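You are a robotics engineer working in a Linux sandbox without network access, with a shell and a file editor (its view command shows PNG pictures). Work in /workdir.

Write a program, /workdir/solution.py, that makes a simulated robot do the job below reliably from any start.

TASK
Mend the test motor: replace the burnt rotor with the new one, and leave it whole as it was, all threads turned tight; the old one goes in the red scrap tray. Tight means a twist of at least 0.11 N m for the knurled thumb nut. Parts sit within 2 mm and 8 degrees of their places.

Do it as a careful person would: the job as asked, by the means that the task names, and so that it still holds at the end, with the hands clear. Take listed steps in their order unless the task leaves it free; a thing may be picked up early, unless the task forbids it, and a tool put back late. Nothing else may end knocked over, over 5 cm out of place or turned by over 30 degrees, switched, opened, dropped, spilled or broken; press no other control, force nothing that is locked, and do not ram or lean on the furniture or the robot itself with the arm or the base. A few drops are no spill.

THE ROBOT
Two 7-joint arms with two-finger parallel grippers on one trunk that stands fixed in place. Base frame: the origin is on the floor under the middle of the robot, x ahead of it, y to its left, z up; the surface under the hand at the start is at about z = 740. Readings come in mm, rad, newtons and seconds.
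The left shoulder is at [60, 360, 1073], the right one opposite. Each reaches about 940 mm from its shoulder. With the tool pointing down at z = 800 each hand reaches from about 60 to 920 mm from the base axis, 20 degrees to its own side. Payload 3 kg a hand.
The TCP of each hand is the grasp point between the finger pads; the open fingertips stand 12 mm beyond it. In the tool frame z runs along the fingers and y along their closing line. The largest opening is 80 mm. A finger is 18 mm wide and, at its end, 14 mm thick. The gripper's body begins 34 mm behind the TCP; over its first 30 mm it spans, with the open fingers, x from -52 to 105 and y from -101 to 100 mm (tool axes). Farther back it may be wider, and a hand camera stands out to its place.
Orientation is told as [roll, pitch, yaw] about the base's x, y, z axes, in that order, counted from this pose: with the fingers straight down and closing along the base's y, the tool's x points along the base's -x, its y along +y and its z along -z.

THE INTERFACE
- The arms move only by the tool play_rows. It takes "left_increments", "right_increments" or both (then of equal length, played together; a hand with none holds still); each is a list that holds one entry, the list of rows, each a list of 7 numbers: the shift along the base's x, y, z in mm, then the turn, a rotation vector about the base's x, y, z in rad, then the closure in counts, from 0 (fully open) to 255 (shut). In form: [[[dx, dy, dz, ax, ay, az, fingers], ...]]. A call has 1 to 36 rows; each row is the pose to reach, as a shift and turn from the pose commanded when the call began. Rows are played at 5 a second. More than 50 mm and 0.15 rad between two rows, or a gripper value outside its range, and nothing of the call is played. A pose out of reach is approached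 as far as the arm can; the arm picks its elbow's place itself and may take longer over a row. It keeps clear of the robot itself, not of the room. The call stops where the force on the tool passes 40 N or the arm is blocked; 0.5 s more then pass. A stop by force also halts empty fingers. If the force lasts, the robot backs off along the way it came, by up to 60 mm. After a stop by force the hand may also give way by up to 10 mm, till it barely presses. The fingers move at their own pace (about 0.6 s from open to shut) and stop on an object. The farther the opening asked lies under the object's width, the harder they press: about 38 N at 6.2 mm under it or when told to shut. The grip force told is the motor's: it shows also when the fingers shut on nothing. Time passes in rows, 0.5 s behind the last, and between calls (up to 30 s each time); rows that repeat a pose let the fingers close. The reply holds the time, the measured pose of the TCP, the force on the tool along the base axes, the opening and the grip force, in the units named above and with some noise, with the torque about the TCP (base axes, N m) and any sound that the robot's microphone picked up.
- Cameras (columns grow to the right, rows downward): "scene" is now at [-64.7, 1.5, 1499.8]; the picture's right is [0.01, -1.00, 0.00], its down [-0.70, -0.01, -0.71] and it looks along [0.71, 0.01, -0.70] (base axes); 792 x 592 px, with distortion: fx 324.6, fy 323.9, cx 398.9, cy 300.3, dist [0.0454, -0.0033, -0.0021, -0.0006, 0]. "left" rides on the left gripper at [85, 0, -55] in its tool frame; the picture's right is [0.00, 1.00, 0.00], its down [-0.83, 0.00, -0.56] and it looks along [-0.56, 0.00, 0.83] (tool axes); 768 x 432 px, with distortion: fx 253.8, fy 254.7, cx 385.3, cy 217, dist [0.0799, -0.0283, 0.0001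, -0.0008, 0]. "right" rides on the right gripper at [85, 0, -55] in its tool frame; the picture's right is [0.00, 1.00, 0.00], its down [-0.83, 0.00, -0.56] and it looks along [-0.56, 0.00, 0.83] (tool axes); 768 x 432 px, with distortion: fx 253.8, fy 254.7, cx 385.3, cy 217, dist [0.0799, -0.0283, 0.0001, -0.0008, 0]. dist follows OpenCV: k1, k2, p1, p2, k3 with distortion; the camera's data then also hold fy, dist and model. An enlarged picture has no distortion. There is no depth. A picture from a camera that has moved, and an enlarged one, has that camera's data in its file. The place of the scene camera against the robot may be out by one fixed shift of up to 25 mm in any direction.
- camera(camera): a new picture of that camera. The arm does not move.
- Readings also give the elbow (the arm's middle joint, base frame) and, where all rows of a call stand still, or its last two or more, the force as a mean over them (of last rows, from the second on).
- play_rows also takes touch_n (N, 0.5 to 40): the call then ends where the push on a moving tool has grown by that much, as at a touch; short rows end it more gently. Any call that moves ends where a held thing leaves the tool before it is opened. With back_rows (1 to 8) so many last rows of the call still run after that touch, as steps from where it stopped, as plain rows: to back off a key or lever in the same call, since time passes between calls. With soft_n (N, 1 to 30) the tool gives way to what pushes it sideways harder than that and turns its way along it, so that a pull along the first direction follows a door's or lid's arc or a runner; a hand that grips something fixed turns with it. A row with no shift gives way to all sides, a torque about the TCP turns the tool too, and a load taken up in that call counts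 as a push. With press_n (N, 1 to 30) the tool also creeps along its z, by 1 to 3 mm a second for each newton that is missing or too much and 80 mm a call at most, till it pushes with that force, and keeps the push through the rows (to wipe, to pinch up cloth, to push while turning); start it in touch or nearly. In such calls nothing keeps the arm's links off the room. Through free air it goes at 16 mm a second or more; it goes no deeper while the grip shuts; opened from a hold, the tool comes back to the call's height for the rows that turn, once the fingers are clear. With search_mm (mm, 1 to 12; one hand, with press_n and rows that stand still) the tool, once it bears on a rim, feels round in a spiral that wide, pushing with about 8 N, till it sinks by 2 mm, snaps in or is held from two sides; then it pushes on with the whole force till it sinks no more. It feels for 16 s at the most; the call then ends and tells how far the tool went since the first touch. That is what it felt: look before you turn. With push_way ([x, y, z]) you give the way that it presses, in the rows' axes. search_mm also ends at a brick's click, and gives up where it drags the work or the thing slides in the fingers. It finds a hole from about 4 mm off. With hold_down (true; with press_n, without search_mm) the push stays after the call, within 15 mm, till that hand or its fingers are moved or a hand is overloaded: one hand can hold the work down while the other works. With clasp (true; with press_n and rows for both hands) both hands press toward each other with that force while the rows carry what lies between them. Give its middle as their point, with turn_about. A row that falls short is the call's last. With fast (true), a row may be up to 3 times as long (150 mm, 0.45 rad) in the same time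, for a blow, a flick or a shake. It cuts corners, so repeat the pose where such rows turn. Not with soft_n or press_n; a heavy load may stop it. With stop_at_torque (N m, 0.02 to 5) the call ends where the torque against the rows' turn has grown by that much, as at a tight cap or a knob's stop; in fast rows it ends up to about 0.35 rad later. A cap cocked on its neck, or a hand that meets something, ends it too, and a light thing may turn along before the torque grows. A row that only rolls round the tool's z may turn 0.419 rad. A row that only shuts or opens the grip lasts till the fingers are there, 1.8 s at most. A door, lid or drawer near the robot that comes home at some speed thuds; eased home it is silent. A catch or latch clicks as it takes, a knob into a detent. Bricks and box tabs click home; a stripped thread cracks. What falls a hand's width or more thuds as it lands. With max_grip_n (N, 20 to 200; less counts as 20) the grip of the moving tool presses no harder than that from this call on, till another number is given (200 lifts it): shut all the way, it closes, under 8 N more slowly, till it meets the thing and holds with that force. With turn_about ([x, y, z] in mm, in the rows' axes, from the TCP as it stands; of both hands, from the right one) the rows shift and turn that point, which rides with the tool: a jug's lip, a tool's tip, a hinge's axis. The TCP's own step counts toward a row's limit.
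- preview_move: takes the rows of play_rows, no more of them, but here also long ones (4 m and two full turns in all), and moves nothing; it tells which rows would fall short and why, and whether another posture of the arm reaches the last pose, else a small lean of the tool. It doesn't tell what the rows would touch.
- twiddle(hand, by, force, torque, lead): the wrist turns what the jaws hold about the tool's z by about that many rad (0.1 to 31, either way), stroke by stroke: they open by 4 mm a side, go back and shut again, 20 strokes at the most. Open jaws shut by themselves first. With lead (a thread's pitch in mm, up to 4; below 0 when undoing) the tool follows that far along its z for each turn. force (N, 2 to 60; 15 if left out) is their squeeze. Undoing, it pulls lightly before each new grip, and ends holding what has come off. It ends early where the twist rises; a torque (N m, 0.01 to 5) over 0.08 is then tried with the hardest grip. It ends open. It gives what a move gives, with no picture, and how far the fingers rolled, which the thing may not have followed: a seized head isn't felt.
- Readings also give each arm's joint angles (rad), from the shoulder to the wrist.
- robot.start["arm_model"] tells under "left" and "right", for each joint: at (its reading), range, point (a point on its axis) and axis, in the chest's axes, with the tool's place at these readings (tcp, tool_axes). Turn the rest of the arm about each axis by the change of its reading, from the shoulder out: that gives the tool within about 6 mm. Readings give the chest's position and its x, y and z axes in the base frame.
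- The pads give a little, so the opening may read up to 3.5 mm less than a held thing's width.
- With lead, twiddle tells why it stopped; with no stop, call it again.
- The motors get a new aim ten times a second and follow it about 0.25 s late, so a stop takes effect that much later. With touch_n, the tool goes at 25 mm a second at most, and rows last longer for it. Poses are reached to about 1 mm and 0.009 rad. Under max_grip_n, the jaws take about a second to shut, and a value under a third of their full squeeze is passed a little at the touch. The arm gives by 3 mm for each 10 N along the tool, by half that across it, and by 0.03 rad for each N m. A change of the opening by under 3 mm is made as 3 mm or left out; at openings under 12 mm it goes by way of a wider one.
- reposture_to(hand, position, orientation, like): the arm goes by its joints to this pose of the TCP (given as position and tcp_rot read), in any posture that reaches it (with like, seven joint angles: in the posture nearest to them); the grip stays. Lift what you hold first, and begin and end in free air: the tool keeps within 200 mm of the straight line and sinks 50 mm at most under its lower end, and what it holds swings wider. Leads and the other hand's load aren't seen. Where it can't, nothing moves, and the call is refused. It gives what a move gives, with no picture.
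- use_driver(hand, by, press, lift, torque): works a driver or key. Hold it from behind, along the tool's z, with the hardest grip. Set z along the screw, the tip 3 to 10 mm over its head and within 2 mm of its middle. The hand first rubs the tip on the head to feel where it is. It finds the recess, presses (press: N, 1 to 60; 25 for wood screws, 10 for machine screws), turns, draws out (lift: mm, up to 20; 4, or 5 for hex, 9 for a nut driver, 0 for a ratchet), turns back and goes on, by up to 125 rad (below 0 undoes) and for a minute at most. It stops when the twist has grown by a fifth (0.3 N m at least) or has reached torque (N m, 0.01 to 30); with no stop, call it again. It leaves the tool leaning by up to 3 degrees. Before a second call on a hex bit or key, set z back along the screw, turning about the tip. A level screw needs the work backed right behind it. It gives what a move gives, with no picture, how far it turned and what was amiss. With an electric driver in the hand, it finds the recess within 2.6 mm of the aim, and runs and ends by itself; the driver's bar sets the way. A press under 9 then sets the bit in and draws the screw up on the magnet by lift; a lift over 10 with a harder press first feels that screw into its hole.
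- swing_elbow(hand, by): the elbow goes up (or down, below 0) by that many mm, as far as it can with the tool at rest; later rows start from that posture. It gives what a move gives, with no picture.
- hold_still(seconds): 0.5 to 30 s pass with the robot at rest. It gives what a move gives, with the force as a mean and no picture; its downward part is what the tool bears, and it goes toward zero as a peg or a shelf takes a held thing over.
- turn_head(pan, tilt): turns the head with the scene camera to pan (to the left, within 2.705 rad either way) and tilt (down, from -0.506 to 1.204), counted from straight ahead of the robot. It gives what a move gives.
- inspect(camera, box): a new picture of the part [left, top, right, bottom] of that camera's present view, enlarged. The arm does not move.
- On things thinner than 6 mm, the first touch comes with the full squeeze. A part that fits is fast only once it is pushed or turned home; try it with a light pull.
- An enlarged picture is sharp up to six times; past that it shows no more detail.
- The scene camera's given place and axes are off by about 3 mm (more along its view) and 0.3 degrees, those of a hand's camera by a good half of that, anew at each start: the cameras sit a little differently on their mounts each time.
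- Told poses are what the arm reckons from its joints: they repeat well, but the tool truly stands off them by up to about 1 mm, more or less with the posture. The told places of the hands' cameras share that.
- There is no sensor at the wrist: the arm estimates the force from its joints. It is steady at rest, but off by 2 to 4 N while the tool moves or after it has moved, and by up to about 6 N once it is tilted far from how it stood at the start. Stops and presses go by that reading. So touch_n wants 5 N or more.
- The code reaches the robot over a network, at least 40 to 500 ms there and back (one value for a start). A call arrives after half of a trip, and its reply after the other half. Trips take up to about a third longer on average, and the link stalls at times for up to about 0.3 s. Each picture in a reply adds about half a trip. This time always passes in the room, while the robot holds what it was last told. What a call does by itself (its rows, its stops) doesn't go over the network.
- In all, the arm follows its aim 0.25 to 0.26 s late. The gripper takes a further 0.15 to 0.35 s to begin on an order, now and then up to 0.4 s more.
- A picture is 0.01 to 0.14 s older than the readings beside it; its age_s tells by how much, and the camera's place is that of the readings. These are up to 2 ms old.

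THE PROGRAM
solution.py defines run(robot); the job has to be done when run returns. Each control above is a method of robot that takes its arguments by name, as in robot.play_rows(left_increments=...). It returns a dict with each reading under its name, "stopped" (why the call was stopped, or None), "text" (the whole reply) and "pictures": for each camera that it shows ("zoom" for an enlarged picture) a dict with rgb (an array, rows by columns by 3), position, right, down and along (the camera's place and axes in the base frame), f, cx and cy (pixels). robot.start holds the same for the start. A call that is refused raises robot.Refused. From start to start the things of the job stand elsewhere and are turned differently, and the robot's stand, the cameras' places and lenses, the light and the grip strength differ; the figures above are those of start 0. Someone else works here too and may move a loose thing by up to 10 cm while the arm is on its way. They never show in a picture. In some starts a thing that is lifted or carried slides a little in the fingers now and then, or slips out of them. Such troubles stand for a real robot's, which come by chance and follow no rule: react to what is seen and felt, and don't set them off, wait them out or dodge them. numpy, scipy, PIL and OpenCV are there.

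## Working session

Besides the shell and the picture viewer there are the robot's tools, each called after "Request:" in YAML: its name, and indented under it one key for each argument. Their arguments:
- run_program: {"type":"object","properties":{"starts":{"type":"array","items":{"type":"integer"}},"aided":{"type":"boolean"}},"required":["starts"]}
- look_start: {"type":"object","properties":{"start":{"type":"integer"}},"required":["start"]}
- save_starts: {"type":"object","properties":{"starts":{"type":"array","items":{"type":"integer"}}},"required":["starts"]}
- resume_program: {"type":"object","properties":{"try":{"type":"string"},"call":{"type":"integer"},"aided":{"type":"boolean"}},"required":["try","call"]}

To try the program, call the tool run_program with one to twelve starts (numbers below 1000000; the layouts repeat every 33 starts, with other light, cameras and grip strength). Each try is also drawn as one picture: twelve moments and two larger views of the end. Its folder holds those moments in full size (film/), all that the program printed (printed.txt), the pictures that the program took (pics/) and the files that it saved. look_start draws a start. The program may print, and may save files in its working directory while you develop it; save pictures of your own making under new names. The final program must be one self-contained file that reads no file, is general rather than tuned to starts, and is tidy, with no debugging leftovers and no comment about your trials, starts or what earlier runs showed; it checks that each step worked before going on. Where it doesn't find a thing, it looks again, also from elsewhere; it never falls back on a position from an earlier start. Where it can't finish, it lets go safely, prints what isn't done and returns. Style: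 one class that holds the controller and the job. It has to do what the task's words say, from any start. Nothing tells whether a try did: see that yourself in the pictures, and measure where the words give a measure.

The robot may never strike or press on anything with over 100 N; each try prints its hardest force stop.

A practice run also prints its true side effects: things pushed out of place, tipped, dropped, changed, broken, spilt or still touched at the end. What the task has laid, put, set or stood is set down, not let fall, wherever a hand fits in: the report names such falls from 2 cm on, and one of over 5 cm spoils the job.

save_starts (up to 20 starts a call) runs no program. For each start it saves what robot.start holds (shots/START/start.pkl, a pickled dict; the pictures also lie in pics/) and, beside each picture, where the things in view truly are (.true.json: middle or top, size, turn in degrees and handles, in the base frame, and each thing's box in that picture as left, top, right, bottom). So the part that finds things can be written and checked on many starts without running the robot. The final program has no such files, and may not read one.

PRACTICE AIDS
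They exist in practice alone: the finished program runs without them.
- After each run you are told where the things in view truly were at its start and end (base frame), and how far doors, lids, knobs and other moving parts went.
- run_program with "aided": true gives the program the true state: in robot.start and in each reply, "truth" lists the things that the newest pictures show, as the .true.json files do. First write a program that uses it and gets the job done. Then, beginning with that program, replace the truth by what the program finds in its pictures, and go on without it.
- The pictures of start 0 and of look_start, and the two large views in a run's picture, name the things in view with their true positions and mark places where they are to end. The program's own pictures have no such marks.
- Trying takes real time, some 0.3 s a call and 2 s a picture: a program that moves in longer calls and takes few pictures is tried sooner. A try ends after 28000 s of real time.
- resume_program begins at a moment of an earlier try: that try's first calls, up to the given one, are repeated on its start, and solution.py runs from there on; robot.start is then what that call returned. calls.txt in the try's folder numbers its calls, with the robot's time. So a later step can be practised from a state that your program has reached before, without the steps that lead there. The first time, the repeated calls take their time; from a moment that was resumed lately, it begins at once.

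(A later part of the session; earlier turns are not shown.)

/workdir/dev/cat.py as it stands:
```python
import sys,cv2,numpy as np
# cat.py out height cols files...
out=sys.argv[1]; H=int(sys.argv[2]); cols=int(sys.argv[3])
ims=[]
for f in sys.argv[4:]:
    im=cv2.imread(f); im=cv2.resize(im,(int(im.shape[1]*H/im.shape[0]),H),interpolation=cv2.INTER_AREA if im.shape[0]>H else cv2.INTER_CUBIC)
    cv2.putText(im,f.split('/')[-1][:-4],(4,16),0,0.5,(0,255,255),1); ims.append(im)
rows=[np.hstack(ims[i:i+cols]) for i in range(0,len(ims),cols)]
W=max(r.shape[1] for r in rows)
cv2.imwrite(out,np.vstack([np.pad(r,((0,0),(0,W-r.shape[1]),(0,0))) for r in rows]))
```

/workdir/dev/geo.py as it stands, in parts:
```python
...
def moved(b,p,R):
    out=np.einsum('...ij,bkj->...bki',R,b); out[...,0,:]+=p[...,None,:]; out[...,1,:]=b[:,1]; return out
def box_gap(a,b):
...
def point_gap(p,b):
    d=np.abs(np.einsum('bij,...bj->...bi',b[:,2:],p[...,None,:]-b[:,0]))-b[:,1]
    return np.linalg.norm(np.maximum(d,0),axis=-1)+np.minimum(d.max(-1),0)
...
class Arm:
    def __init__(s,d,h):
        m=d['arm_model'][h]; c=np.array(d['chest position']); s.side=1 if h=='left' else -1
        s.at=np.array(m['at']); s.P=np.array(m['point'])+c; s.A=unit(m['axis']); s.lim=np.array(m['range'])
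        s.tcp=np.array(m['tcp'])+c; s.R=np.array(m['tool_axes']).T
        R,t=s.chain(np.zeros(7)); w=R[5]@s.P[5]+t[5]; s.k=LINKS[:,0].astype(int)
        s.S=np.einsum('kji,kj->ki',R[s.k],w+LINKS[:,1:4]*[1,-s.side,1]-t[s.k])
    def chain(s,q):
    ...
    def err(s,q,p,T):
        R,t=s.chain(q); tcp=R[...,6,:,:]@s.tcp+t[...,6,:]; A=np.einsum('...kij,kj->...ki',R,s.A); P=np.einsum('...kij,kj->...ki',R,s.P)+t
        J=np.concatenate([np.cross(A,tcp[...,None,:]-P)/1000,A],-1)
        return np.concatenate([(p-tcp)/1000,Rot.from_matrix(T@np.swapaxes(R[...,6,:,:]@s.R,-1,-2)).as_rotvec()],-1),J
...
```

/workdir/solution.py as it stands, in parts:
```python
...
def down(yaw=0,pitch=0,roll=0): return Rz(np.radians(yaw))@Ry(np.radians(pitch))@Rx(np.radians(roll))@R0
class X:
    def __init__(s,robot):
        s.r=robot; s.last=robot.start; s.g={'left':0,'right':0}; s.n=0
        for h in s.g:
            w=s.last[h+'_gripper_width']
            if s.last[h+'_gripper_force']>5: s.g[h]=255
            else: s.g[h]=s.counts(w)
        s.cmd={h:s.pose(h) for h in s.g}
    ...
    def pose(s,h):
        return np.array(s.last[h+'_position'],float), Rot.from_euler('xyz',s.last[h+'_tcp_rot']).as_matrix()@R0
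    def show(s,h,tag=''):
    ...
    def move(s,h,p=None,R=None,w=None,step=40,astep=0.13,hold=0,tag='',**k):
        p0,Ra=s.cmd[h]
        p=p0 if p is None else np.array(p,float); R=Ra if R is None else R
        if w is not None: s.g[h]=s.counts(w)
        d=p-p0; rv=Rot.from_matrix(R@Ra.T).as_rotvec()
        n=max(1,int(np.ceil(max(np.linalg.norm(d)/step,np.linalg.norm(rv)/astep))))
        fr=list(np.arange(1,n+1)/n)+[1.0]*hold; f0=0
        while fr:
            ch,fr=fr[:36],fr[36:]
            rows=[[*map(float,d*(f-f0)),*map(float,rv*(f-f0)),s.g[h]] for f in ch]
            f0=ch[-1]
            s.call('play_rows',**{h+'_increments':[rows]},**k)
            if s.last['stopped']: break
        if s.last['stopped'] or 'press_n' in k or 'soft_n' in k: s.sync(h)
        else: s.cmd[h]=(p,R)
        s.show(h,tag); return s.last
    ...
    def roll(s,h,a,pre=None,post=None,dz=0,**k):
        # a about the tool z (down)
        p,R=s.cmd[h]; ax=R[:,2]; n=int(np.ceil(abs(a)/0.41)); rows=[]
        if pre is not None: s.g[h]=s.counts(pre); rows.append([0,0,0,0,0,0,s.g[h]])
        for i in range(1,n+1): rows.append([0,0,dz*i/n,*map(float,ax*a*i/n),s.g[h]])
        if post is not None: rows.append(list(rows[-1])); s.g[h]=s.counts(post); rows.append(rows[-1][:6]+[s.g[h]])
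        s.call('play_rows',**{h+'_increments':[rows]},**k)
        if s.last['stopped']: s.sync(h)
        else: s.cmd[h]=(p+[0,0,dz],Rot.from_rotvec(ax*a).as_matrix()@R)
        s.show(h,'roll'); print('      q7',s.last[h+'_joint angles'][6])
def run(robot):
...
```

View /workdir/pics/v.png

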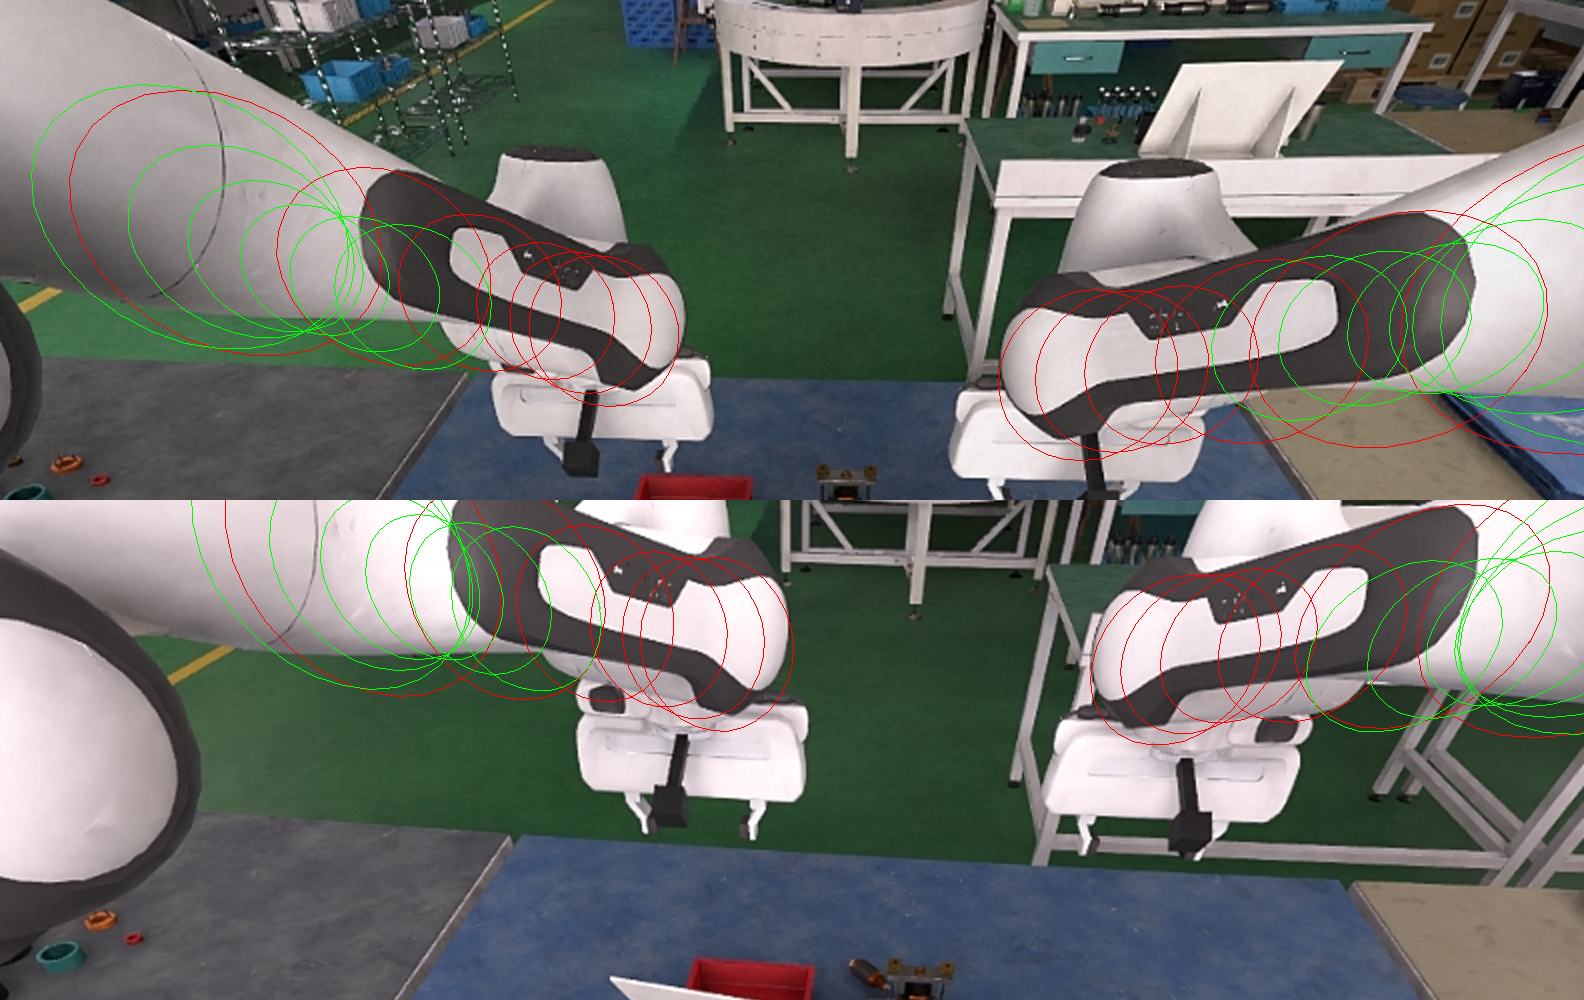

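```bash
mkdir -p /workdir/dev/src; cd /workdir/dev; cat > src/a_head.py <<'E'
"""Mend the test motor: change its burnt rotor for the new one and close it up again.

Lengths are in mm and angles in rad, in the robot's base frame. A pose is a pair (p, R).
"""
import cv2
import numpy as np
from scipy.spatial.transform import Rotation

HANDS = ("left", "right")
SIDE = {"left": 1, "right": -1}
UP = np.array([0.0, 0.0, 1.0])
EYE = np.eye(3)
DOWN = np.diag([-1.0, 1.0, -1.0])


def unit(v):
    v = np.asarray(v, float)
    return v / np.linalg.norm(v, axis=-1, keepdims=True)


def turn(rotvec):
    return Rotation.from_rotvec(rotvec).as_matrix()


def rotvec(R):
    return Rotation.from_matrix(R).as_rotvec()


def wrap(angle):
    return (angle + np.pi) % (2 * np.pi) - np.pi


def level(angle):
    return np.array([np.cos(angle), np.sin(angle), 0.0])


def frame(z, y):
    """The axes with this z whose y is nearest to the given one."""
    z = unit(z)
    y = unit(y - z * (y @ z))
    return np.column_stack([np.cross(y, z), y, z])


def upright(yaw):
    """The tool pointing down."""
    return turn(UP * yaw) @ DOWN


def lean_and_yaw(R):
    """Splits a tool orientation so that R = turn(lean) @ upright(yaw)."""
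    axis = np.cross(-UP, R[:, 2])
    size = np.linalg.norm(axis)
    lean = axis * np.arctan2(size, -R[2, 2]) / max(size, 1e-9)
    rest = turn(-lean) @ R @ DOWN
    return lean, np.arctan2(rest[1, 0], rest[0, 0])


def line(start, end, laps=0, step=40.0):
    """Poses from start to end, one row apart; laps adds whole turns of the wrist."""
    (lean0, yaw0), (lean1, yaw1) = lean_and_yaw(start[1]), lean_and_yaw(end[1])
    shift, lean, yaw = end[0] - start[0], lean1 - lean0, wrap(yaw1 - yaw0) + 2 * np.pi * laps
    count = int(max(np.linalg.norm(shift) / step, (np.linalg.norm(lean) + abs(yaw)) / 0.14)) + 1
    return [(start[0] + shift * f, turn(lean0 + lean * f) @ upright(yaw0 + yaw * f))
            for f in np.arange(1, count + 1) / count]


def boxes(*corners):
    """Boxes from pairs of opposite corners; the rows of one are middle, half sizes and three axes."""
    low, high = np.array(corners, float).transpose(1, 0, 2)
    return np.array([[(a + b) / 2, np.abs(b - a) / 2, *EYE] for a, b in zip(low, high)])


def placed(shape, p, R):
    """The boxes of a shape at one pose or at many."""
    out = np.einsum("...ij,bkj->...bki", R, shape)
    out[..., 0, :] += np.asarray(p)[..., None, :]
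    out[..., 1, :] = shape[:, 1]
    return out


def box_gap(a, b):
    """The widest gap along a separating axis between each box of a and each of b."""
    a = a[..., None, :, :]
    u, v = np.broadcast_arrays(a[..., 2:, :], b[:, 2:])
    crossed = np.cross(u[..., :, None, :], v[..., None, :, :]).reshape(*u.shape[:-2], 9, 3)
    axes = np.concatenate([u, v, crossed], -2)
    size = np.linalg.norm(axes, axis=-1)
    reach = (np.abs(axes @ u.swapaxes(-1, -2)) @ a[..., 1, :, None]
             + np.abs(axes @ v.swapaxes(-1, -2)) @ b[:, 1, :, None])
    gap = (np.abs(axes @ (b[:, 0] - a[..., 0, :])[..., None]) - reach)[..., 0]
    return np.where(size > 1e-3, gap / np.maximum(size, 1e-3), -np.inf).max(-1)


def point_gap(p, b):
    """The signed distance from each point to each box."""
    d = np.abs(np.einsum("bij,...bj->...bi", b[:, 2:], p[..., None, :] - b[:, 0])) - b[:, 1]
    return np.linalg.norm(np.maximum(d, 0), axis=-1) + np.minimum(d.max(-1), 0)


def finger_boxes(opening):
    return boxes(*[((-wide, side * opening / 2, back), (wide, side * (opening / 2 + thick), front))
                   for side in (-1, 1)
                   for wide, thick, back, front in ((9, 14, -8, 12), (10, 21, -20, -8), (11, 27, -34, -20))])


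# The hand with its camera, in the tool frame.
HAND = boxes(((-24, -101, -60), (24, 101, -34)), ((-33, -101, -126), (33, 101, -60)),
             ((-52, -25, -100), (-20, 25, -45)), ((62, -22, -85), (105, 22, -34)),
             ((20, -10, -105), (80, 10, -50)))
# Balls round the right arm: the joint each follows, its place from the wrist with all joints at zero, its radius.
LINKS = np.array([(3, 82, 0, -384, 72), (3, 40, 0, -330, 62), (4, 0, 0, -265, 57), (4, 0, 10, -210, 56),
                  (4, 0, 45, -160, 48), (4, 0, 70, -120, 42), (4, 0, 85, -80, 40), (4, 0, 85, -40, 45),
                  (4, 0, 80, 0, 52), (5, 0, 10, 0, 56), (5, -44, 0, -10, 55), (5, -88, 0, -45, 48),
                  (5, -88, 0, 20, 48), (6, -88, 0, 70, 47), (6, -148, 0, 85, 30), (6, -28, 0, 85, 30)])
E
cat > src/b_parts.py <<'E'

# Each thing's frame has z up as it stands in use. The motor's has y along the row of studs.
SHAPES = {
    "table": boxes(((0, -900, -40), (1200, 900, 0))),
    "leaflet": np.concatenate([placed(boxes(((-10, -210, 0), (0, 210, 306))), np.zeros(3), turn([0, -0.518, 0])),
                               boxes(((-193, -210, 0), (-151, 210, 255)))]),
    "tray": boxes(((-65, -80, 0), (-56, 80, 40)), ((56, -80, 0), (65, 80, 40)),
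                  ((-65, -80, 0), (65, -71, 40)), ((-65, 71, 0), (65, 80, 40))),
    "holder": boxes(((-30, -35, 0), (30, 35, 16))),
    "motor": boxes(((-48, -61, 0), (48, 61, 11)), ((-22, -48, 0), (22, 48, 16)), ((-25, -25, 0), (25, 25, 70)),
                   ((-25, -13, 0), (25, 13, 79)), ((-2.5, -35.5, 0), (2.5, -30.5, 107)),
                   ((-2.5, 30.5, 0), (2.5, 35.5, 107))),
    "bridge": boxes(((-12, -41, -8), (12, 41, 3)), ((-8, -25, -32), (8, 25, -8))),
    "nut": boxes(((-9, -9, -13), (9, 9, 0))),
    "rotor": boxes(((-14, -14, -25), (14, 14, 25)), ((-7, -7, -32), (7, 7, 40)), ((-2.5, -2.5, -42), (2.5, 2.5, 54))),
}
E
cat > src/c_motion.py <<'E'


class MotorRepair:
    def __init__(self, robot):
        self.robot = robot
        self.state = robot.start
        self.arms = {hand: self.arm_model(hand) for hand in HANDS}
        self.opening = {hand: 80.0 for hand in HANDS}
        self.held = {hand: None for hand in HANDS}
        self.things = {"table": (UP * 740.0, EYE)}

    # ---- The arms' model

    def arm_model(self, hand):
        told = self.robot.start["arm_model"][hand]
        chest, axes = np.array(self.state["chest position"]), np.array(self.state["chest axes"])
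        arm = {"at": np.array(told["at"]), "range": np.array(told["range"]),
               "point": told["point"] @ axes + chest, "axis": unit(told["axis"] @ axes),
               "tcp": told["tcp"] @ axes + chest, "tool": (told["tool_axes"] @ axes).T}
        R, t = self.chain(arm, np.zeros(7))
        balls = R[5] @ arm["point"][5] + t[5] + LINKS[:, 1:4] * [1, -SIDE[hand], 1]
        arm["balls"] = np.einsum("kji,kj->ki", R[LINKS[:, 0]], balls - t[LINKS[:, 0]])
        return arm

    @staticmethod
    def chain(arm, q):
        """How each link has turned and shifted from the model's posture at the joint angles q."""
        steps = turn((arm["axis"] * (q - arm["at"])[..., None]).reshape(-1, 3)).reshape(*q.shape, 3, 3)
        R, t = [EYE], [np.zeros(3)]
        for i in range(7):
            R.append(R[-1] @ steps[..., i, :, :])
            t.append(t[-1] + (R[-2] - R[-1]) @ arm["point"][i])
        return np.stack(R[1:], -3), np.stack(t[1:], -2)

    def balls(self, hand, q):
        R, t = self.chain(self.arms[hand], q)
        link = LINKS[:, 0]
        return np.einsum("...kij,kj->...ki", R[..., link, :, :], self.arms[hand]["balls"]) + t[..., link, :]

    def miss(self, hand, q, p, R):
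        """The way from the tool to the pose (in m and rad) and what each joint does to the tool."""
        arm = self.arms[hand]
        turns, shifts = self.chain(arm, q)
        last = turns[..., 6, :, :]
        tcp = last @ arm["tcp"] + shifts[..., 6, :]
        axes = np.einsum("...kij,kj->...ki", turns, arm["axis"])
        points = np.einsum("...kij,kj->...ki", turns, arm["point"]) + shifts
        error = np.concatenate([(p - tcp) / 1000, rotvec(R @ (last @ arm["tool"]).swapaxes(-1, -2))], -1)
        return error, np.concatenate([np.cross(axes, tcp[..., None, :] - points) / 1000, axes], -1)

    @staticmethod
    def joint_step(error, effect):
        step = (effect @ np.linalg.solve(effect.swapaxes(-1, -2) @ effect + 1e-5 * np.eye(6), error[..., None]))[..., 0]
        return step * 0.3 / np.maximum(np.abs(step).max(-1, keepdims=True), 0.3)

    def joint_room(self, hand, q):
        """How far the posture is from a joint's end, a stretched elbow and a straight wrist."""
        low, high = self.arms[hand]["range"].T
        return np.minimum(np.minimum(q - low, high - q).min(-1), np.minimum(q[..., 3] - 0.55, q[..., 5] - 0.25))

    def postures(self, hand, p, R):
        """Joint angles with the elbow up for many poses, and their joint room (below 0: out of reach)."""
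        arm = self.arms[hand]
        q = np.tile([0, 0.6, 0, 1.5, 0, 1.0, 0], (len(p), 1))
        out = p - arm["point"][0]
        q[:, 0] = np.arctan2(out[:, 1], out[:, 0]) * arm["axis"][0, 2]
        error, effect = self.miss(hand, q, p, R)
        q[:, 6] = (error[:, 3:] * effect[:, 6, 3:]).sum(1)
        for _ in range(25):
            error, effect = self.miss(hand, q, p, R)
            effect[:, 2] = 0
            q += self.joint_step(error, effect)
            q[:, 3] = np.maximum(q[:, 3], 0.55)
        middle = arm["range"][6].mean()
        q[:, 6] = middle + wrap(q[:, 6] - middle)
        return q, np.where(np.abs(error).max(1) < 5e-4, self.joint_room(hand, q), -1.0)

    def trace(self, hand, q, poses):
        """The joint angles that the robot will take along the poses, or None where it can't follow."""
        path = []
        for p, R in poses:
            for _ in range(3):
                error, effect = self.miss(hand, q, p, R)
                q = q + self.joint_step(error, effect)
            if np.abs(error).max() > 2e-3 or self.joint_room(hand, q) < -0.02:
                return None
            path.append(q)
        return np.array(path)

    # ---- Clearance

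    def obstacles(self, hand, skip=()):
        """Boxes round all that stands about, and round the other arm."""
        other = HANDS[hand == "left"]
        found = [placed(SHAPES[name.split()[-1]], *pose) for name, pose in self.things.items() if name not in skip]
        found.append(placed(np.concatenate([HAND, boxes(((-11, -67, -34), (11, 67, 12)))]), *self.pose(other)))
        balls = zip(self.balls(other, self.joints(other)), LINKS[:, 4])
        found.append(boxes(*[(middle - radius, middle + radius) for middle, radius in list(balls)[2::2]]))
        return np.concatenate(found)

    def clearance(self, hand, q, p, R, opening, skip=(), load=None):
        """The least gap at each pose; the arm's counts a third, as its shape and place are less sure."""
        around = self.obstacles(hand, skip)
        gap = (point_gap(self.balls(hand, q), around).min(-1) - LINKS[:, 4]).min(-1) / 3
        near = around[point_gap(p, around).min(0) < 200]
        if len(near):
            gap = np.minimum(gap, box_gap(placed(HAND, p, R), near).min((1, 2)))
        around = self.obstacles(hand, (*skip, "table"))
        near = around[point_gap(p, around).min(0) < 130]
        if len(near):
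            tips = finger_boxes(opening) if load is None else np.concatenate([finger_boxes(opening), load])
            gap = np.minimum(gap, box_gap(placed(tips, p, R), near).min((1, 2)))
        return gap

    def rate(self, hand, poses, opening, skip=()):
        """A mark for each pose, about the clearance in mm; below 0 it is unfit."""
        p, R = map(np.array, zip(*poses))
        q, room = self.postures(hand, p, R)
        mark = np.full(len(p), -99.0)
        for part in np.array_split(np.flatnonzero(room > 0), len(p) // 100 + 1):
            if len(part):
                mark[part] = np.minimum(self.clearance(hand, q[part], p[part], R[part], opening, skip), 50 * room[part])
        return mark

    # ---- Moving

    def call(self, control, **arguments):
        self.state = getattr(self.robot, control)(**arguments)
        return self.state["stopped"]

    def pose(self, hand):
        return (np.array(self.state[hand + "_position"], float),
                Rotation.from_euler("xyz", self.state[hand + "_tcp_rot"]).as_matrix() @ DOWN)

    def joints(self, hand):
        return np.array(self.state[hand + "_joint angles"], float)

    def width(self, hand):
        return self.state[hand + "_gripper_width"]

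    def row(self, hand, shift=(0, 0, 0), spin=(0, 0, 0)):
        return [*map(float, shift), *map(float, spin), float(np.clip((80 - self.opening[hand]) * 255 / 80, 0, 255))]

    def rows(self, hand, rows, **options):
        return self.call("play_rows", **{hand + "_increments": [rows]}, **options)

    def play(self, hand, poses, **options):
        """Goes through the poses; returns why the robot stopped short, or None."""
        base = self.pose(hand)
        for i in range(0, len(poses), 21):
            part = poses[i:i + 21]
            stopped = self.rows(hand, [self.row(hand, p - base[0], rotvec(R @ base[1].T)) for p, R in part], **options)
            if stopped:
                return stopped
            base = part[-1]
        return None

    def move(self, hand, pose, step=40.0, **options):
        return self.play(hand, line(self.pose(hand), pose, step=step), **options)

    def shift(self, hand, by, step=40.0, **options):
        p, R = self.pose(hand)
        return self.move(hand, (p + by, R), step, **options)

    def settle(self, hand, pose):
        """Comes to the pose as closely as the arm can."""
        for _ in range(4):
            p, R = self.pose(hand)
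            if np.linalg.norm(pose[0] - p) < 0.35 and np.linalg.norm(rotvec(pose[1] @ R.T)) < 0.005:
                break
            self.move(hand, pose)

    def jaws(self, hand, opening, **options):
        self.opening[hand] = opening
        return self.rows(hand, [self.row(hand)], **options)

    def raise_elbow(self, hand):
        if abs(self.joints(hand)[2]) > 0.2:
            self.call("swing_elbow", hand=hand, by=300)

    def route(self, hand, goal):
        """The lowest way to the pose that is clear of everything, or None."""
        start, q = self.pose(hand), self.joints(hand)
        opening = max(self.opening[hand], self.width(hand))
        load = None
        if self.held[hand]:
            name, p, R = self.held[hand]
            load = placed(SHAPES[name.split()[-1]], p, R)
        best, best_gap = None, 0.0
        lowest = max(start[0][2], goal[0][2])
        table = self.things["table"][0][2]
        for height in [None, lowest] + [table + h for h in (100, 150, 200, 260, 330, 400) if table + h > lowest + 10]:
            for laps in (0, 1, -1):
                if height is None:
                    poses = line(start, goal, laps)
                else:
                    up, over = ((np.append(p[:2], height), R) for p, R in (start, goal))
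                    poses = line(start, up) + line(up, over, laps) + line(over, goal)
                path = self.trace(hand, q, poses)
                if path is None:
                    continue
                p, R = map(np.array, zip(start, *poses))
                gaps = self.clearance(hand, np.vstack([q, path]), p, R, opening, load=load)
                gap = gaps.min() - min(gaps[0], gaps[-1], 15.0) + 15.0 if gaps[1:].min() > min(gaps[0], 0) else -1.0
                if gap >= 14:
                    return poses
                if gap > best_gap:
                    best, best_gap = poses, gap
        return best

    def travel(self, hand, goal):
        """Goes to a pose in free air and raises the elbow there."""
        poses = self.route(hand, goal)
        if poses is None:
            self.raise_elbow(hand)
            poses = self.route(hand, goal)
        if poses is None:
            raise RuntimeError("the %s arm finds no clear way" % hand)
        self.play(hand, poses)
        self.raise_elbow(hand)
E
cat > dbg.py <<'E'


import pickle, time
np.set_printoptions(precision=2, suppress=True, linewidth=200)
class Dbg(MotorRepair):
    verbose = True
    def call(self, control, **k):
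        r = super().call(control, **k)
        l = self.state; self.ncall = getattr(self, 'ncall', 0) + 1
        with open('log.pkl', 'ab') as f: pickle.dump((control, k, {a: b for a, b in l.items() if a != 'pictures'}), f)
        h = k.get('hand') or ('left' if 'left_increments' in k else 'right')
        ex = [x[:150] for x in l['text'].split('\n') if not x.startswith(('left_', 'right_', 't:', 'chest', 'head', 'stops so far')) and 'joints allow' not in x]
        if self.verbose or ex:
            print(' ', l['t'], control[:5], h[0], l[h + '_position'], l[h + '_tcp_rot'], 'F', l[h + '_wrist_force'], 'w', l[h + '_gripper_width'], l[h + '_gripper_force'], 'q', l[h + '_joint angles'][2], l[h + '_joint angles'][6], ex or '')
        return r
    def tell(self, *names, cam='right'):
        r = self.robot.camera(camera=cam)
        print('   truth', [(t['name'], t['centre'], t['yaw'], t.get('tilt')) for t in r.get('truth', []) if 'centre' in t and any(n in t['name'] for n in names)])
    def snap(self, h, name, P=None, size=80):
        if P is None:
            r = self.robot.camera(camera=h); p = r['pictures'][h]
        else:
            t, R = self.pose(h); c = t + R @ [85, 0, -55.]; A = R @ np.array([[0, 1, 0], [-.8266, 0, -.5627], [-.5627, 0, .8266]]).T
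            q = A.T @ (np.array(P, float) - c); x = q[:2] / q[2]; x = x * (1 + .08 * (x @ x) - .028 * (x @ x) ** 2); u, v = 254 * x + [385, 217]; r = 254 * size / 2 / q[2]
            r = self.robot.inspect(camera=h, box=[float(b) for b in (max(0, u - r), max(0, v - r), min(768, u + r), min(432, v + r))]); p = r['pictures']['zoom']
        cv2.imwrite(name + '.png', p['rgb'][:, :, ::-1])
        pickle.dump(dict(pic=p, last={k: v for k, v in self.state.items() if k != 'pictures'}, truth=r.get('truth')), open(name + '.pkl', 'wb'))
    def start0(self):
        Z = lambda x, y, a=0: (np.array([x, y, 740.]), turn(UP * np.radians(a)))
        self.things.update({'leaflet': Z(570, -121, 1), 'tray': Z(720, 105), 'holder': Z(720, -300), 'motor': Z(720, -120)})
        for h in HANDS:
            self.opening[h] = 0 if self.state[h + '_gripper_force'] > 5 else round(self.width(h))
E
cat > mk.sh <<'E'
#!/bin/bash
cd /workdir/dev; cat src/*.py dbg.py "$@" > /workdir/solution.py
E
cat > e5.py <<'E'
def strokes(j,h,n,sg):
    for i in range(n):
        p,R=j.pose(h); ax=R[:,2]
        j.opening[h]=10; rows=[j.row(h)]+[j.row(h,-sg*UP*0.66*k/13,ax*sg*0.4*k) for k in (*range(1,14),13)]
        j.opening[h]=26; rows+=[j.row(h,-sg*UP*0.66,ax*sg*0.4*k) for k in range(13,-1,-1)]
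        j.rows(h,rows)
def ready(j,h,p,sg):
    j.opening[h]=27
    q,_=j.postures(h,np.array([p]),np.array([DOWN]))
    mid=(q[0,6]+0.785)*-SIDE[h]
    j.travel(h,(p+UP*25,upright(mid)))
    j.rows(h,[j.row(h,spin=UP*sg*2.6*k/7) for k in range(1,8)])
    j.settle(h,(p+UP*12,upright(mid+sg*2.6)))
    j.move(h,(p,upright(mid+sg*2.6)),step=6)
def run(robot):
    j=Dbg(robot); j.start0(); h='right'
    j.travel('left',(np.array([600,430,1080.]),DOWN))
    for k,y in enumerate((-153,-87)):
        ready(j,h,np.array([720,y,859.]),-1)
        strokes(j,h,7,-1)
        j.call('twiddle',hand=h,by=-15,lead=-0.8,force=30); j.opening[h]=10
        j.tell('nut','frame')
        j.shift(h,UP*20)
        j.snap(h,'n%d'%k,j.pose(h)[0],50)
        j.travel(h,(np.array([800,-230-60*k,775.]),DOWN))
        j.shift(h,-UP*22,step=3,touch_n=5)
        j.jaws(h,30)
        j.shift(h,UP*40)
        j.snap(h,'m%d'%k,[800,-230-60*k,750],50)
    j.opening[h]=40
    j.travel(h,(np.array([720,-120,880.]),upright(np.pi/2)))
    j.snap(h,'e0',[720,-120,840],80)
    j.move(h,(np.array([720,-120,842.]),upright(np.pi/2)),step=10)
    j.jaws(h,0)
    j.shift(h,UP*50,step=5)
    j.snap(h,'e2',[720,-120,880],80)
    j.tell('bridge','frame','stator','burnt')
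    j.travel(h,(np.array([790,-400,890.]),upright(np.pi/2)))
    j.shift(h,-UP*108)
    j.shift(h,-UP*15,step=3,touch_n=5)
    j.jaws(h,40)
    j.shift(h,UP*50)
    j.snap(h,'e3',[790,-400,760],80)
    j.travel(h,(np.array([720,-120,880.]),upright(np.pi/2)))
    j.snap(h,'e4',[720,-120,820],80)
    j.travel(h,(np.array([720,-120,880.]),upright(0)))
    j.snap(h,'e5',[720,-120,820],80)
    j.travel(h,(np.array([600,-450,1080.]),DOWN))
E
./mk.sh e5.py; cat > fake.py <<'E'
"""kinematic stand-in for the robot, to catch coding errors before a run"""
import sys,runpy,pickle,numpy as np,os
from scipy.spatial.transform import Rotation
class Fake:
    class Refused(Exception): pass
    def __init__(s,g,start):
        s.g=g; s.start=pickle.load(open(f'/workdir/shots/{start}/start.pkl','rb')); s.st={k:v for k,v in s.start.items() if k not in('pictures','arm_model')}; s.st['text']=''
        s.m=g['MotorRepair'](s); s.m.state=s.st
    def out(s): return dict(s.st)
    def setp(s,h,p,R,q):
        s.st[h+'_position']=list(map(float,np.round(p,1))); s.st[h+'_tcp_rot']=list(map(float,np.round(Rotation.from_matrix(R@s.g['DOWN']).as_euler('xyz'),3))); s.st[h+'_joint angles']=list(map(float,np.round(q,3)))
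    def play_rows(s,left_increments=None,right_increments=None,**k):
        for h,rows in(('left',left_increments),('right',right_increments)):
            if not rows: continue
            rows=np.array(rows[0]); assert len(rows)<=36
            p,R=s.m.pose(h); poses=[(p+r[:3],s.g['turn'](r[3:6])@R) for r in rows]
            for a,b in zip([(p,R)]+poses,poses):
                v=s.g['rotvec'](b[1]@a[1].T); roll=np.linalg.norm(np.cross(v,a[1][:,2]))<1e-3
                assert np.linalg.norm(a[0]-b[0])<=50 and np.linalg.norm(v)<=(0.419 if roll else 0.15),(a,b)
            fine=[x for a,b in zip([(p,R)]+poses,poses) for x in s.g['line'](a,b)]
            q=s.m.trace(h,s.m.joints(h),fine); assert q is not None,'cannot follow'
            s.setp(h,*poses[-1],q[-1]); s.st[h+'_gripper_width']=round(80-rows[-1,6]*80/255,1); s.st['t']=round(s.st['t']+.2*len(rows)+.7,1)
        return s.out()
    def swing_elbow(s,hand,by):
        p,R=s.m.pose(hand); q,room=s.m.postures(hand,p[None],R[None])
        if room[0]>0: s.setp(hand,p,R,q[0])
        return s.out()
    def twiddle(s,**k): return s.out()
    def hold_still(s,**k): return s.out()
    def camera(s,camera): return dict(pictures=s.start['pictures'],text='')
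    def inspect(s,camera,box): return dict(pictures={'zoom':s.start['pictures'][camera]},text='')
if __name__=='__main__':
    os.makedirs('/tmp/fk',exist_ok=True); os.chdir('/tmp/fk')
    g=runpy.run_path('/workdir/solution.py'); g['run'](Fake(g,int(sys.argv[1])))
E
time python3 fake.py 0 | cut -c1-130 | tail -22
```

```text
   truth []
  117.3 play_ r [720.0, -87.0, 883.9] [0.0, 0.0, -1.423] F [0.0, 0.0, 0.0] w 10.0 0.1 q -0.456 1.608 ['']
  121.0 play_ r [800.0, -290.0, 775.0] [0.0, 0.0, 0.0] F [0.0, 0.0, 0.0] w 10.0 0.1 q -0.206 -0.017 ['']
  121.0 swing r [800.0, -290.0, 775.0] [0.0, 0.0, 0.0] F [0.0, 0.0, 0.0] w 10.0 0.1 q 0.0 0.094 ['']
  123.3 play_ r [800.0, -290.0, 753.0] [0.0, 0.0, 0.0] F [0.0, 0.0, 0.0] w 10.0 0.1 q 0.0 0.094 ['']
  124.2 play_ r [800.0, -290.0, 753.0] [0.0, 0.0, 0.0] F [0.0, 0.0, 0.0] w 30.0 0.1 q -0.0 0.094 ['']
  125.3 play_ r [800.0, -290.0, 793.0] [0.0, 0.0, 0.0] F [0.0, 0.0, 0.0] w 30.0 0.1 q 0.0 0.094 ['']
  129.2 play_ r [720.0, -120.0, 880.0] [0.0, 0.0, 1.571] F [0.0, 0.0, 0.0] w 40.0 0.1 q 0.316 -1.075 ['']
  129.2 swing r [720.0, -120.0, 880.0] [0.0, 0.0, 1.571] F [0.0, 0.0, 0.0] w 40.0 0.1 q 0.0 -1.222 ['']
  130.7 play_ r [720.0, -120.0, 842.0] [0.0, 0.0, 1.571] F [0.0, 0.0, 0.0] w 40.0 0.1 q -0.0 -1.222 ['']
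  131.6 play_ r [720.0, -120.0, 842.0] [0.0, 0.0, 1.571] F [0.0, 0.0, 0.0] w 0.0 0.1 q -0.0 -1.222 ['']
  134.5 play_ r [720.0, -120.0, 892.0] [0.0, 0.0, 1.571] F [0.0, 0.0, 0.0] w 0.0 0.1 q -0.0 -1.222 ['']
   truth []
  136.8 play_ r [790.0, -400.0, 890.0] [0.0, 0.0, 1.571] F [0.0, 0.0, 0.0] w 0.0 0.1 q -0.058 -1.651 ['']
  138.1 play_ r [790.0, -400.0, 782.0] [0.0, 0.0, 1.571] F [0.0, 0.0, 0.0] w 0.0 0.1 q -0.051 -1.655 ['']
  140.0 play_ r [790.0, -400.0, 767.0] [0.0, 0.0, 1.571] F [0.0, 0.0, 0.0] w 0.0 0.1 q -0.05 -1.655 ['']
  140.9 play_ r [790.0, -400.0, 767.0] [0.0, 0.0, 1.571] F [0.0, 0.0, 0.0] w 40.0 0.1 q -0.05 -1.655 ['']
  142.0 play_ r [790.0, -400.0, 817.0] [0.0, 0.0, 1.571] F [0.0, 0.0, 0.0] w 40.0 0.1 q -0.053 -1.654 ['']
  144.9 play_ r [720.0, -120.0, 880.0] [0.0, 0.0, 1.571] F [0.0, 0.0, 0.0] w 40.0 0.1 q -0.004 -1.224 ['']
  148.0 play_ r [720.0, -120.0, 880.0] [0.0, 0.0, 0.0] F [0.0, 0.0, 0.0] w 40.0 0.1 q -0.287 0.215 ['']
  148.0 swing r [720.0, -120.0, 880.0] [0.0, 0.0, 0.0] F [0.0, 0.0, 0.0] w 40.0 0.1 q 0.0 0.349 ['']
  150.9 play_ r [600.0, -450.0, 1080.0] [0.0, 0.0, 0.0] F [0.0, 0.0, 0.0] w 40.0 0.1 q -0.182 -0.164 ['']
real	0m1.698s
user	0m1.669s
sys	0m0.122s
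```

Request:
run_program:
  starts: [0]
  aided: true

```text
start 0: the program ran to its end; ended at 198 s after 69 calls; force stops 0; side effects: none; picture: runs/009_start0/film.png
truly, at the start (base frame, mm): motor frame middle [720.0, -120.0, 798.0], turned 90.0 degrees; field stator middle [720.0, -120.0, 793.0], turned 90.0 degrees; new rotor middle [621.0, -62.0, 754.0], turned 28.0 degrees; bearing bridge middle [720.0, -120.0, 827.0], turned 90.0 degrees; knurled thumb nut middle [720.0, -153.0, 848.0], turned 90.0 degrees; knurled thumb nut middle [720.0, -87.0, 848.0], turned 90.0 degrees; burnt rotor middle [720.0, -120.0, 798.0], turned 90.0 degrees; red scrap tray top [720.0, 105.0, 743.0], turned 90.0 degrees; rotor holder middle [720.0, -300.0, 748.0], turned 90.0 degrees; leaflet middle [474.0, -123.0, 873.0], turned 91.0 degrees; red scrap tray middle [720.0, 105.0, 760.0], turned 90.0 degrees
truly, at the end (base frame, mm): motor frame middle [720.0, -120.0, 798.0], turned 90.0 degrees; field stator middle [719.0, -119.0, 793.0], turned 90.0 degrees; new rotor middle [621.0, -62.0, 754.0], turned 28.0 degrees; bearing bridge middle [790.0, -399.0, 757.0], turned 90.0 degrees; knurled thumb nut middle [801.0, -228.0, 746.0], turned 100.0 degrees; knurled thumb nut middle [767.0, -209.0, 746.0], turned -161.0 degrees; burnt rotor middle [720.0, -120.0, 798.0], turned 90.0 degrees; red scrap tray top [720.0, 105.0, 743.0], turned 90.0 degrees; rotor holder middle [720.0, -300.0, 748.0], turned 90.0 degrees; leaflet middle [474.0, -123.0, 873.0], turned 91.0 degrees
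ed pose is now the measured one']
  164.5 swing r [771.5, -217.7, 888.8] [0.003, -0.001, 1.435] F [0.1, 1.2, 0.2] w 9.9 0.0 q 0.291 -1.112 ['right hand out of reach, approached as far as the arm can: row 1']
  166.7 play_ r [771.8, -217.7, 866.9] [0.005, -0.001, 1.435] F [0.0, 0.9, 0.6] w 9.9 0.0 q 0.283 -1.108 
  167.9 play_ r [771.8, -217.8, 867.0] [0.005, -0.001, 1.435] F [0.0, 0.9, 0.6] w 29.8 0.1 q 0.283 -1.108 
  169.0 play_ r [771.1, -217.9, 906.6] [0.005, -0.003, 1.435] F [0.8, 0.3, 0.2] w 29.8 0.1 q 0.295 -1.115 
  170.7 play_ r [720.6, -120.8, 880.0] [-0.002, 0.0, 1.569] F [0.0, -0.4, 0.4] w 39.9 0.1 q 0.333 -1.066 
  171.9 swing r [720.1, -119.5, 880.2] [-0.002, -0.002, 1.571] F [0.7, 0.9, 0.7] w 39.9 0.0 q 0.077 -1.187 ['right hand out of reach, approached as far as the arm can: row 1']
  173.6 play_ r [720.3, -120.6, 842.0] [0.0, 0.0, 1.571] F [1.1, 0.4, 0.3] w 39.9 0.1 q 0.075 -1.182 
  174.8 play_ r [720.1, -120.5, 841.7] [0.002, 0.0, 1.571] F [1.2, 0.4, 0.4] w 23.7 38.2 q 0.075 -1.182 
  177.7 play_ r [719.8, -120.1, 892.1] [0.002, 0.0, 1.571] F [-0.1, 0.5, 1.0] w 23.7 37.4 q 0.086 -1.183 
   truth [('motor frame', [720.0, -120.0, 798.0], 90.0, 0), ('field stator', [719.0, -119.0, 793.0], 90.0, 0), ('bearing bridge', [719.0, -119.0, 878.0], 90.0, 0), ('burnt rotor', [720.0, -120.0, 798.0], 90.0, 0)]
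  180.4 play_ r [790.3, -399.8, 890.9] [0.0, 0.0, 1.571] F [1.2, 0.8, 0.1] w 23.7 37.8 q 0.016 -1.62 
  182.4 play_ r [791.0, -400.2, 782.5] [0.0, 0.0, 1.571] F [0.7, 0.7, 1.0] w 23.7 38.3 q 0.021 -1.613 
  184.4 play_ r [790.3, -400.5, 771.9] [0.0, 0.0, 1.571] F [0.2, 0.7, 0.4] w 23.7 37.9 q 0.023 -1.613 ["stopped in row 6 (right hand): the force on the tool changed by as much as was asked; the commanded pose now lies on the row's line, as far along as t"]
  185.7 play_ r [790.4, -400.5, 771.9] [0.0, 0.0, 1.571] F [0.2, 0.7, 0.5] w 39.9 0.1 q 0.023 -1.613 
  186.8 play_ r [790.8, -400.3, 821.2] [0.002, 0.0, 1.571] F [0.7, 0.3, -0.1] w 39.9 0.0 q 0.028 -1.611 
  190.7 play_ r [719.7, -119.7, 879.3] [0.002, 0.0, 1.571] F [0.2, 0.7, 0.2] w 39.9 0.0 q 0.11 -1.169 
  194.0 play_ r [720.0, -120.0, 880.4] [-0.002, 0.003, 0.0] F [-0.1, 0.3, -0.2] w 39.9 0.1 q -0.187 0.262 
  197.1 play_ r [599.4, -450.3, 1080.0] [0.0, 0.002, 0.0] F [0.3, 1.5, -0.4] w 39.9 0.1 q -0.391 -0.164 
  198.0 swing r [599.4, -450.2, 1079.9] [-0.002, 0.002, -0.002] F [0.1, 1.5, -0.4] w 39.9 0.1 q -0.391 -0.161 ['right hand out of reach, approached as far as the arm can: row 1']
```

```bash
cd /workdir/runs/009_start0; head -48 printed.txt | cut -c1-330; python3 ../../dev/cat.py /workdir/pics/v.png 330 3 n0.png m0.png n1.png e0.png e2.png e3.png e4.png e5.png; python3 - <<'E'
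import sys; sys.path.insert(0,'/workdir/dev')
from kin0 import load
for n,k,r in load('log.pkl'):
    if 'leave' in r['text'] or 'left the' in r['text']: print(r['text'])
E
```

```text
  2.2 play_ l [599.7, 430.2, 1080.3] [-0.002, 0.0, -0.004] F [0.1, 0.4, 0.2] w 80.0 0.1 q -0.19 -0.133 
  4.6 play_ r [719.7, -152.5, 883.2] [0.002, 0.0, 1.091] F [-0.3, 0.0, 0.3] w 26.7 0.1 q 0.185 -0.702 
  6.7 play_ r [720.0, -152.6, 883.9] [0.0, 0.002, -1.517] F [0.8, 0.3, 0.7] w 26.7 0.0 q -0.276 1.691 
  7.5 play_ r [719.9, -153.3, 871.3] [0.002, -0.007, -1.504] F [-0.1, 0.4, 0.9] w 26.7 0.0 q -0.274 1.682 
  8.4 play_ r [719.9, -152.8, 870.6] [0.002, 0.002, -1.513] F [-0.3, 0.1, -0.3] w 26.7 0.0 q -0.271 1.684 
  9.3 play_ r [720.0, -152.8, 870.8] [0.002, 0.002, -1.511] F [-0.2, 0.2, -0.3] w 26.7 0.1 q -0.271 1.684 
  10.3 play_ r [720.2, -153.0, 859.2] [-0.007, 0.004, -1.513] F [0.2, 0.4, 0.1] w 26.7 0.1 q -0.264 1.679 
  17.4 play_ r [720.7, -153.8, 860.2] [-0.007, 0.005, -1.52] F [0.7, 0.0, 0.9] w 26.0 0.1 q -0.262 1.688 
  24.6 play_ r [719.9, -154.1, 860.3] [-0.005, 0.002, -1.524] F [0.2, 0.0, 0.0] w 26.0 0.1 q -0.262 1.693 
  31.9 play_ r [720.3, -153.4, 861.6] [-0.004, -0.002, -1.522] F [0.9, -0.2, 0.0] w 25.8 0.2 q -0.262 1.696 
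  39.0 play_ r [721.0, -153.8, 862.0] [-0.007, 0.002, -1.522] F [-0.4, 0.2, -0.4] w 25.8 0.1 q -0.257 1.695 
  46.4 play_ r [720.1, -153.4, 863.5] [-0.005, 0.005, -1.522] F [1.2, 0.5, 0.8] w 25.8 0.0 q -0.255 1.695 
  53.6 play_ r [720.1, -153.2, 863.5] [-0.003, 0.004, -1.516] F [1.1, 0.4, 0.7] w 25.8 0.2 q -0.253 1.691 
  60.7 play_ r [720.3, -154.5, 864.5] [-0.002, 0.002, -1.52] F [0.6, -0.4, 0.9] w 25.8 0.1 q -0.255 1.693 
  71.3 twidd r [721.2, -153.2, 869.4] [-0.005, -0.005, -2.382] F [0.0, 0.4, -0.4] w 16.8 26.2 q 0.71 -3.259 ['fingers rolled: -5.411', 'strokes: 2', 'stopped: it has come off its thread and is still held']
   truth [('motor frame', [720.0, -120.0, 798.0], 90.0, 0), ('knurled thumb nut', [720.0, -152.0, 858.0], -36.0, 0), ('knurled thumb nut', [720.0, -87.0, 848.0], 90.0, 0)]
  72.4 play_ r [720.7, -153.5, 888.9] [-0.005, -0.005, -2.381] F [0.4, 0.0, -0.3] w 16.8 25.8 q 0.728 -3.267 
  77.8 play_ r [777.5, -207.7, 889.8] [0.002, 0.0, 1.115] F [0.3, 0.8, 0.2] w 16.8 26.5 q 0.218 -0.813 
  80.8 play_ r [800.4, -230.0, 775.5] [-0.002, -0.002, 0.002] F [-0.6, 0.7, 0.6] w 16.8 26.5 q 0.014 0.182 
  83.2 play_ r [801.0, -229.8, 757.7] [-0.002, -0.001, 0.002] F [1.0, 0.6, 1.2] w 16.8 26.1 q 0.012 0.182 ["stopped in row 8 (right hand): the force on the tool changed by as much as was asked; the commanded pose now lies on the row's line, as far along as t"]
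  84.2 play_ r [801.0, -229.8, 757.7] [-0.002, -0.002, 0.002] F [1.0, 0.7, 1.5] w 29.8 0.0 q 0.012 0.182 
  85.3 play_ r [800.5, -229.8, 797.7] [-0.002, -0.002, 0.002] F [0.4, 0.8, -0.5] w 29.8 0.2 q 0.014 0.182 
  88.8 play_ r [719.8, -87.0, 883.8] [-0.002, 0.002, 1.174] F [1.1, 0.3, 0.9] w 26.9 0.0 q 0.253 -0.665 
  89.7 swing r [719.9, -87.2, 883.6] [0.0, 0.002, 1.173] F [1.1, 0.3, 0.8] w 26.9 0.0 q 0.253 -0.665 ['right hand out of reach, approached as far as the arm can: row 1']
  91.8 play_ r [720.3, -87.1, 883.8] [0.0, 0.0, -1.433] F [1.0, 1.3, 1.4] w 26.9 0.1 q -0.213 1.73 
  92.7 play_ r [720.1, -86.4, 871.1] [0.002, 0.0, -1.419] F [0.3, 0.9, 0.8] w 26.9 0.0 q -0.206 1.714 
  93.5 play_ r [720.1, -87.9, 871.0] [0.002, 0.0, -1.419] F [0.6, 0.8, 0.9] w 26.9 0.1 q -0.206 1.714 
  94.3 play_ r [719.0, -86.6, 871.1] [0.002, 0.0, -1.428] F [1.1, 1.0, 1.5] w 26.9 0.1 q -0.208 1.723 
  95.2 play_ r [720.4, -87.0, 871.1] [-0.009, 0.002, -1.419] F [0.4, 0.6, 1.0] w 26.9 0.0 q -0.204 1.712 
  96.4 play_ r [720.2, -87.1, 858.9] [0.002, 0.0, -1.419] F [0.9, 1.6, 0.9] w 26.9 0.0 q -0.202 1.712 
  103.5 play_ r [720.7, -87.2, 860.1] [0.005, 0.0, -1.435] F [0.6, 0.1, -0.2] w 25.8 0.1 q -0.223 1.717 
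  110.7 play_ r [720.0, -86.5, 860.4] [0.005, -0.004, -1.428] F [0.2, 0.4, 0.5] w 25.8 0.1 q -0.215 1.721 
  118.1 play_ r [720.2, -87.6, 860.9] [0.002, 0.002, -1.431] F [0.5, 0.2, 0.7] w 25.8 0.0 q -0.223 1.712 
  125.3 play_ r [720.3, -87.9, 861.7] [0.003, 0.002, -1.428] F [-0.1, 0.5, 0.1] w 25.8 0.1 q -0.209 1.716 
  132.6 play_ r [720.0, -86.6, 862.3] [0.002, -0.003, -1.431] F [-0.1, 0.4, -0.1] w 25.8 0.1 q -0.202 1.73 
  139.9 play_ r [719.8, -86.4, 863.2] [0.002, 0.0, -1.431] F [1.5, 1.1, 0.1] w 25.8 0.0 q -0.218 1.719 
  147.1 play_ r [720.0, -87.0, 863.9] [0.004, 0.0, -1.429] F [0.7, 0.2, 0.4] w 25.8 0.1 q -0.204 1.724 
  157.7 twidd r [720.0, -87.4, 868.9] [0.007, 0.004, -2.297] F [-0.2, 0.7, 0.6] w 16.8 26.6 q 0.728 -3.248 ['fingers rolled: -5.411', 'strokes: 2', 'stopped: it has come off its thread and is still held']
   truth [('motor frame', [720.0, -120.0, 798.0], 90.0, 0), ('knurled thumb nut', [801.0, -228.0, 746.0], 100.0, 0), ('knurled thumb nut', [719.0, -87.0, 858.0], -33.0, 1)]
  158.7 play_ r [720.4, -87.8, 888.6] [0.005, 0.001, -2.299] F [-0.1, 1.1, 0.7] w 16.8 26.6 q 0.744 -3.259 
  163.5 play_ r [771.5, -217.6, 888.8] [0.003, -0.001, 1.435] F [0.2, 0.8, 0.0] w 9.9 0.0 q 0.29 -1.112 ['heard: thud', 'stopped in row 20 (right hand): the held thing left the tool; the commanded pose is now the measured one']
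  164.5 swing r [771.5, -217.7, 888.8] [0.003, -0.001, 1.435] F [0.1, 1.2, 0.2] w 9.9 0.0 q 0.291 -1.112 ['right hand out of reach, approached as far as the arm can: row 1']
  166.7 play_ r [771.8, -217.7, 866.9] [0.005, -0.001, 1.435] F [0.0, 0.9, 0.6] w 9.9 0.0 q 0.283 -1.108 
  167.9 play_ r [771.8, -217.8, 867.0] [0.005, -0.001, 1.435] F [0.0, 0.9, 0.6] w 29.8 0.1 q 0.283 -1.108 
  169.0 play_ r [771.1, -217.9, 906.6] [0.005, -0.003, 1.435] F [0.8, 0.3, 0.2] w 29.8 0.1 q 0.295 -1.115 
  170.7 play_ r [720.6, -120.8, 880.0] [-0.002, 0.0, 1.569] F [0.0, -0.4, 0.4] w 39.9 0.1 q 0.333 -1.066 
  171.9 swing r [720.1, -119.5, 880.2] [-0.002, -0.002, 1.571] F [0.7, 0.9, 0.7] w 39.9 0.0 q 0.077 -1.187 ['right hand out of reach, approached as far as the arm can: row 1']
  173.6 play_ r [720.3, -120.6, 842.0] [0.0, 0.0, 1.571] F [1.1, 0.4, 0.3] w 39.9 0.1 q 0.075 -1.182 
t: 163.5
left_position: [599.9, 429.9, 1079.9]
left_tcp_rot: [0.0, 0.0, -0.002]
left_wrist_force: [-1.0, -0.1, 0.2]
left_wrist_torque: [0.0, -0.33, -0.14]
left_gripper_width: 80.0
left_gripper_force: 0.0
left_joint angles: [0.059, -0.016, -0.187, 2.065, -0.003, 1.093, -0.127]
left_elbow: [137.0, 370.9, 1390.0]
right_position: [771.5, -217.6, 888.8]
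right_tcp_rot: [0.003, -0.001, 1.435]
right_wrist_force: [0.2, 0.8, 0.0]
right_wrist_torque: [0.03, 0.2, -0.05]
right_gripper_width: 9.9
right_gripper_force: 0.0
right_joint angles: [-0.024, 0.775, 0.29, 1.422, -0.239, 0.983, -1.112]
right_elbow: [337.9, -342.9, 1243.9]
right joints allow a turn about the tool's z of: [3.491, -2.793]
chest position: [0.1, 0.1, 1073.2]
chest axes: [[1.0, 0.0001, 0.0], [-0.0001, 1.0, 0.0001], [0.0, -0.0001, 1.0]]
head pan, tilt: [0.016, 0.782]
heard: thud
stopped in row 20 (right hand): the held thing left the tool; the commanded pose is now the measured one
```

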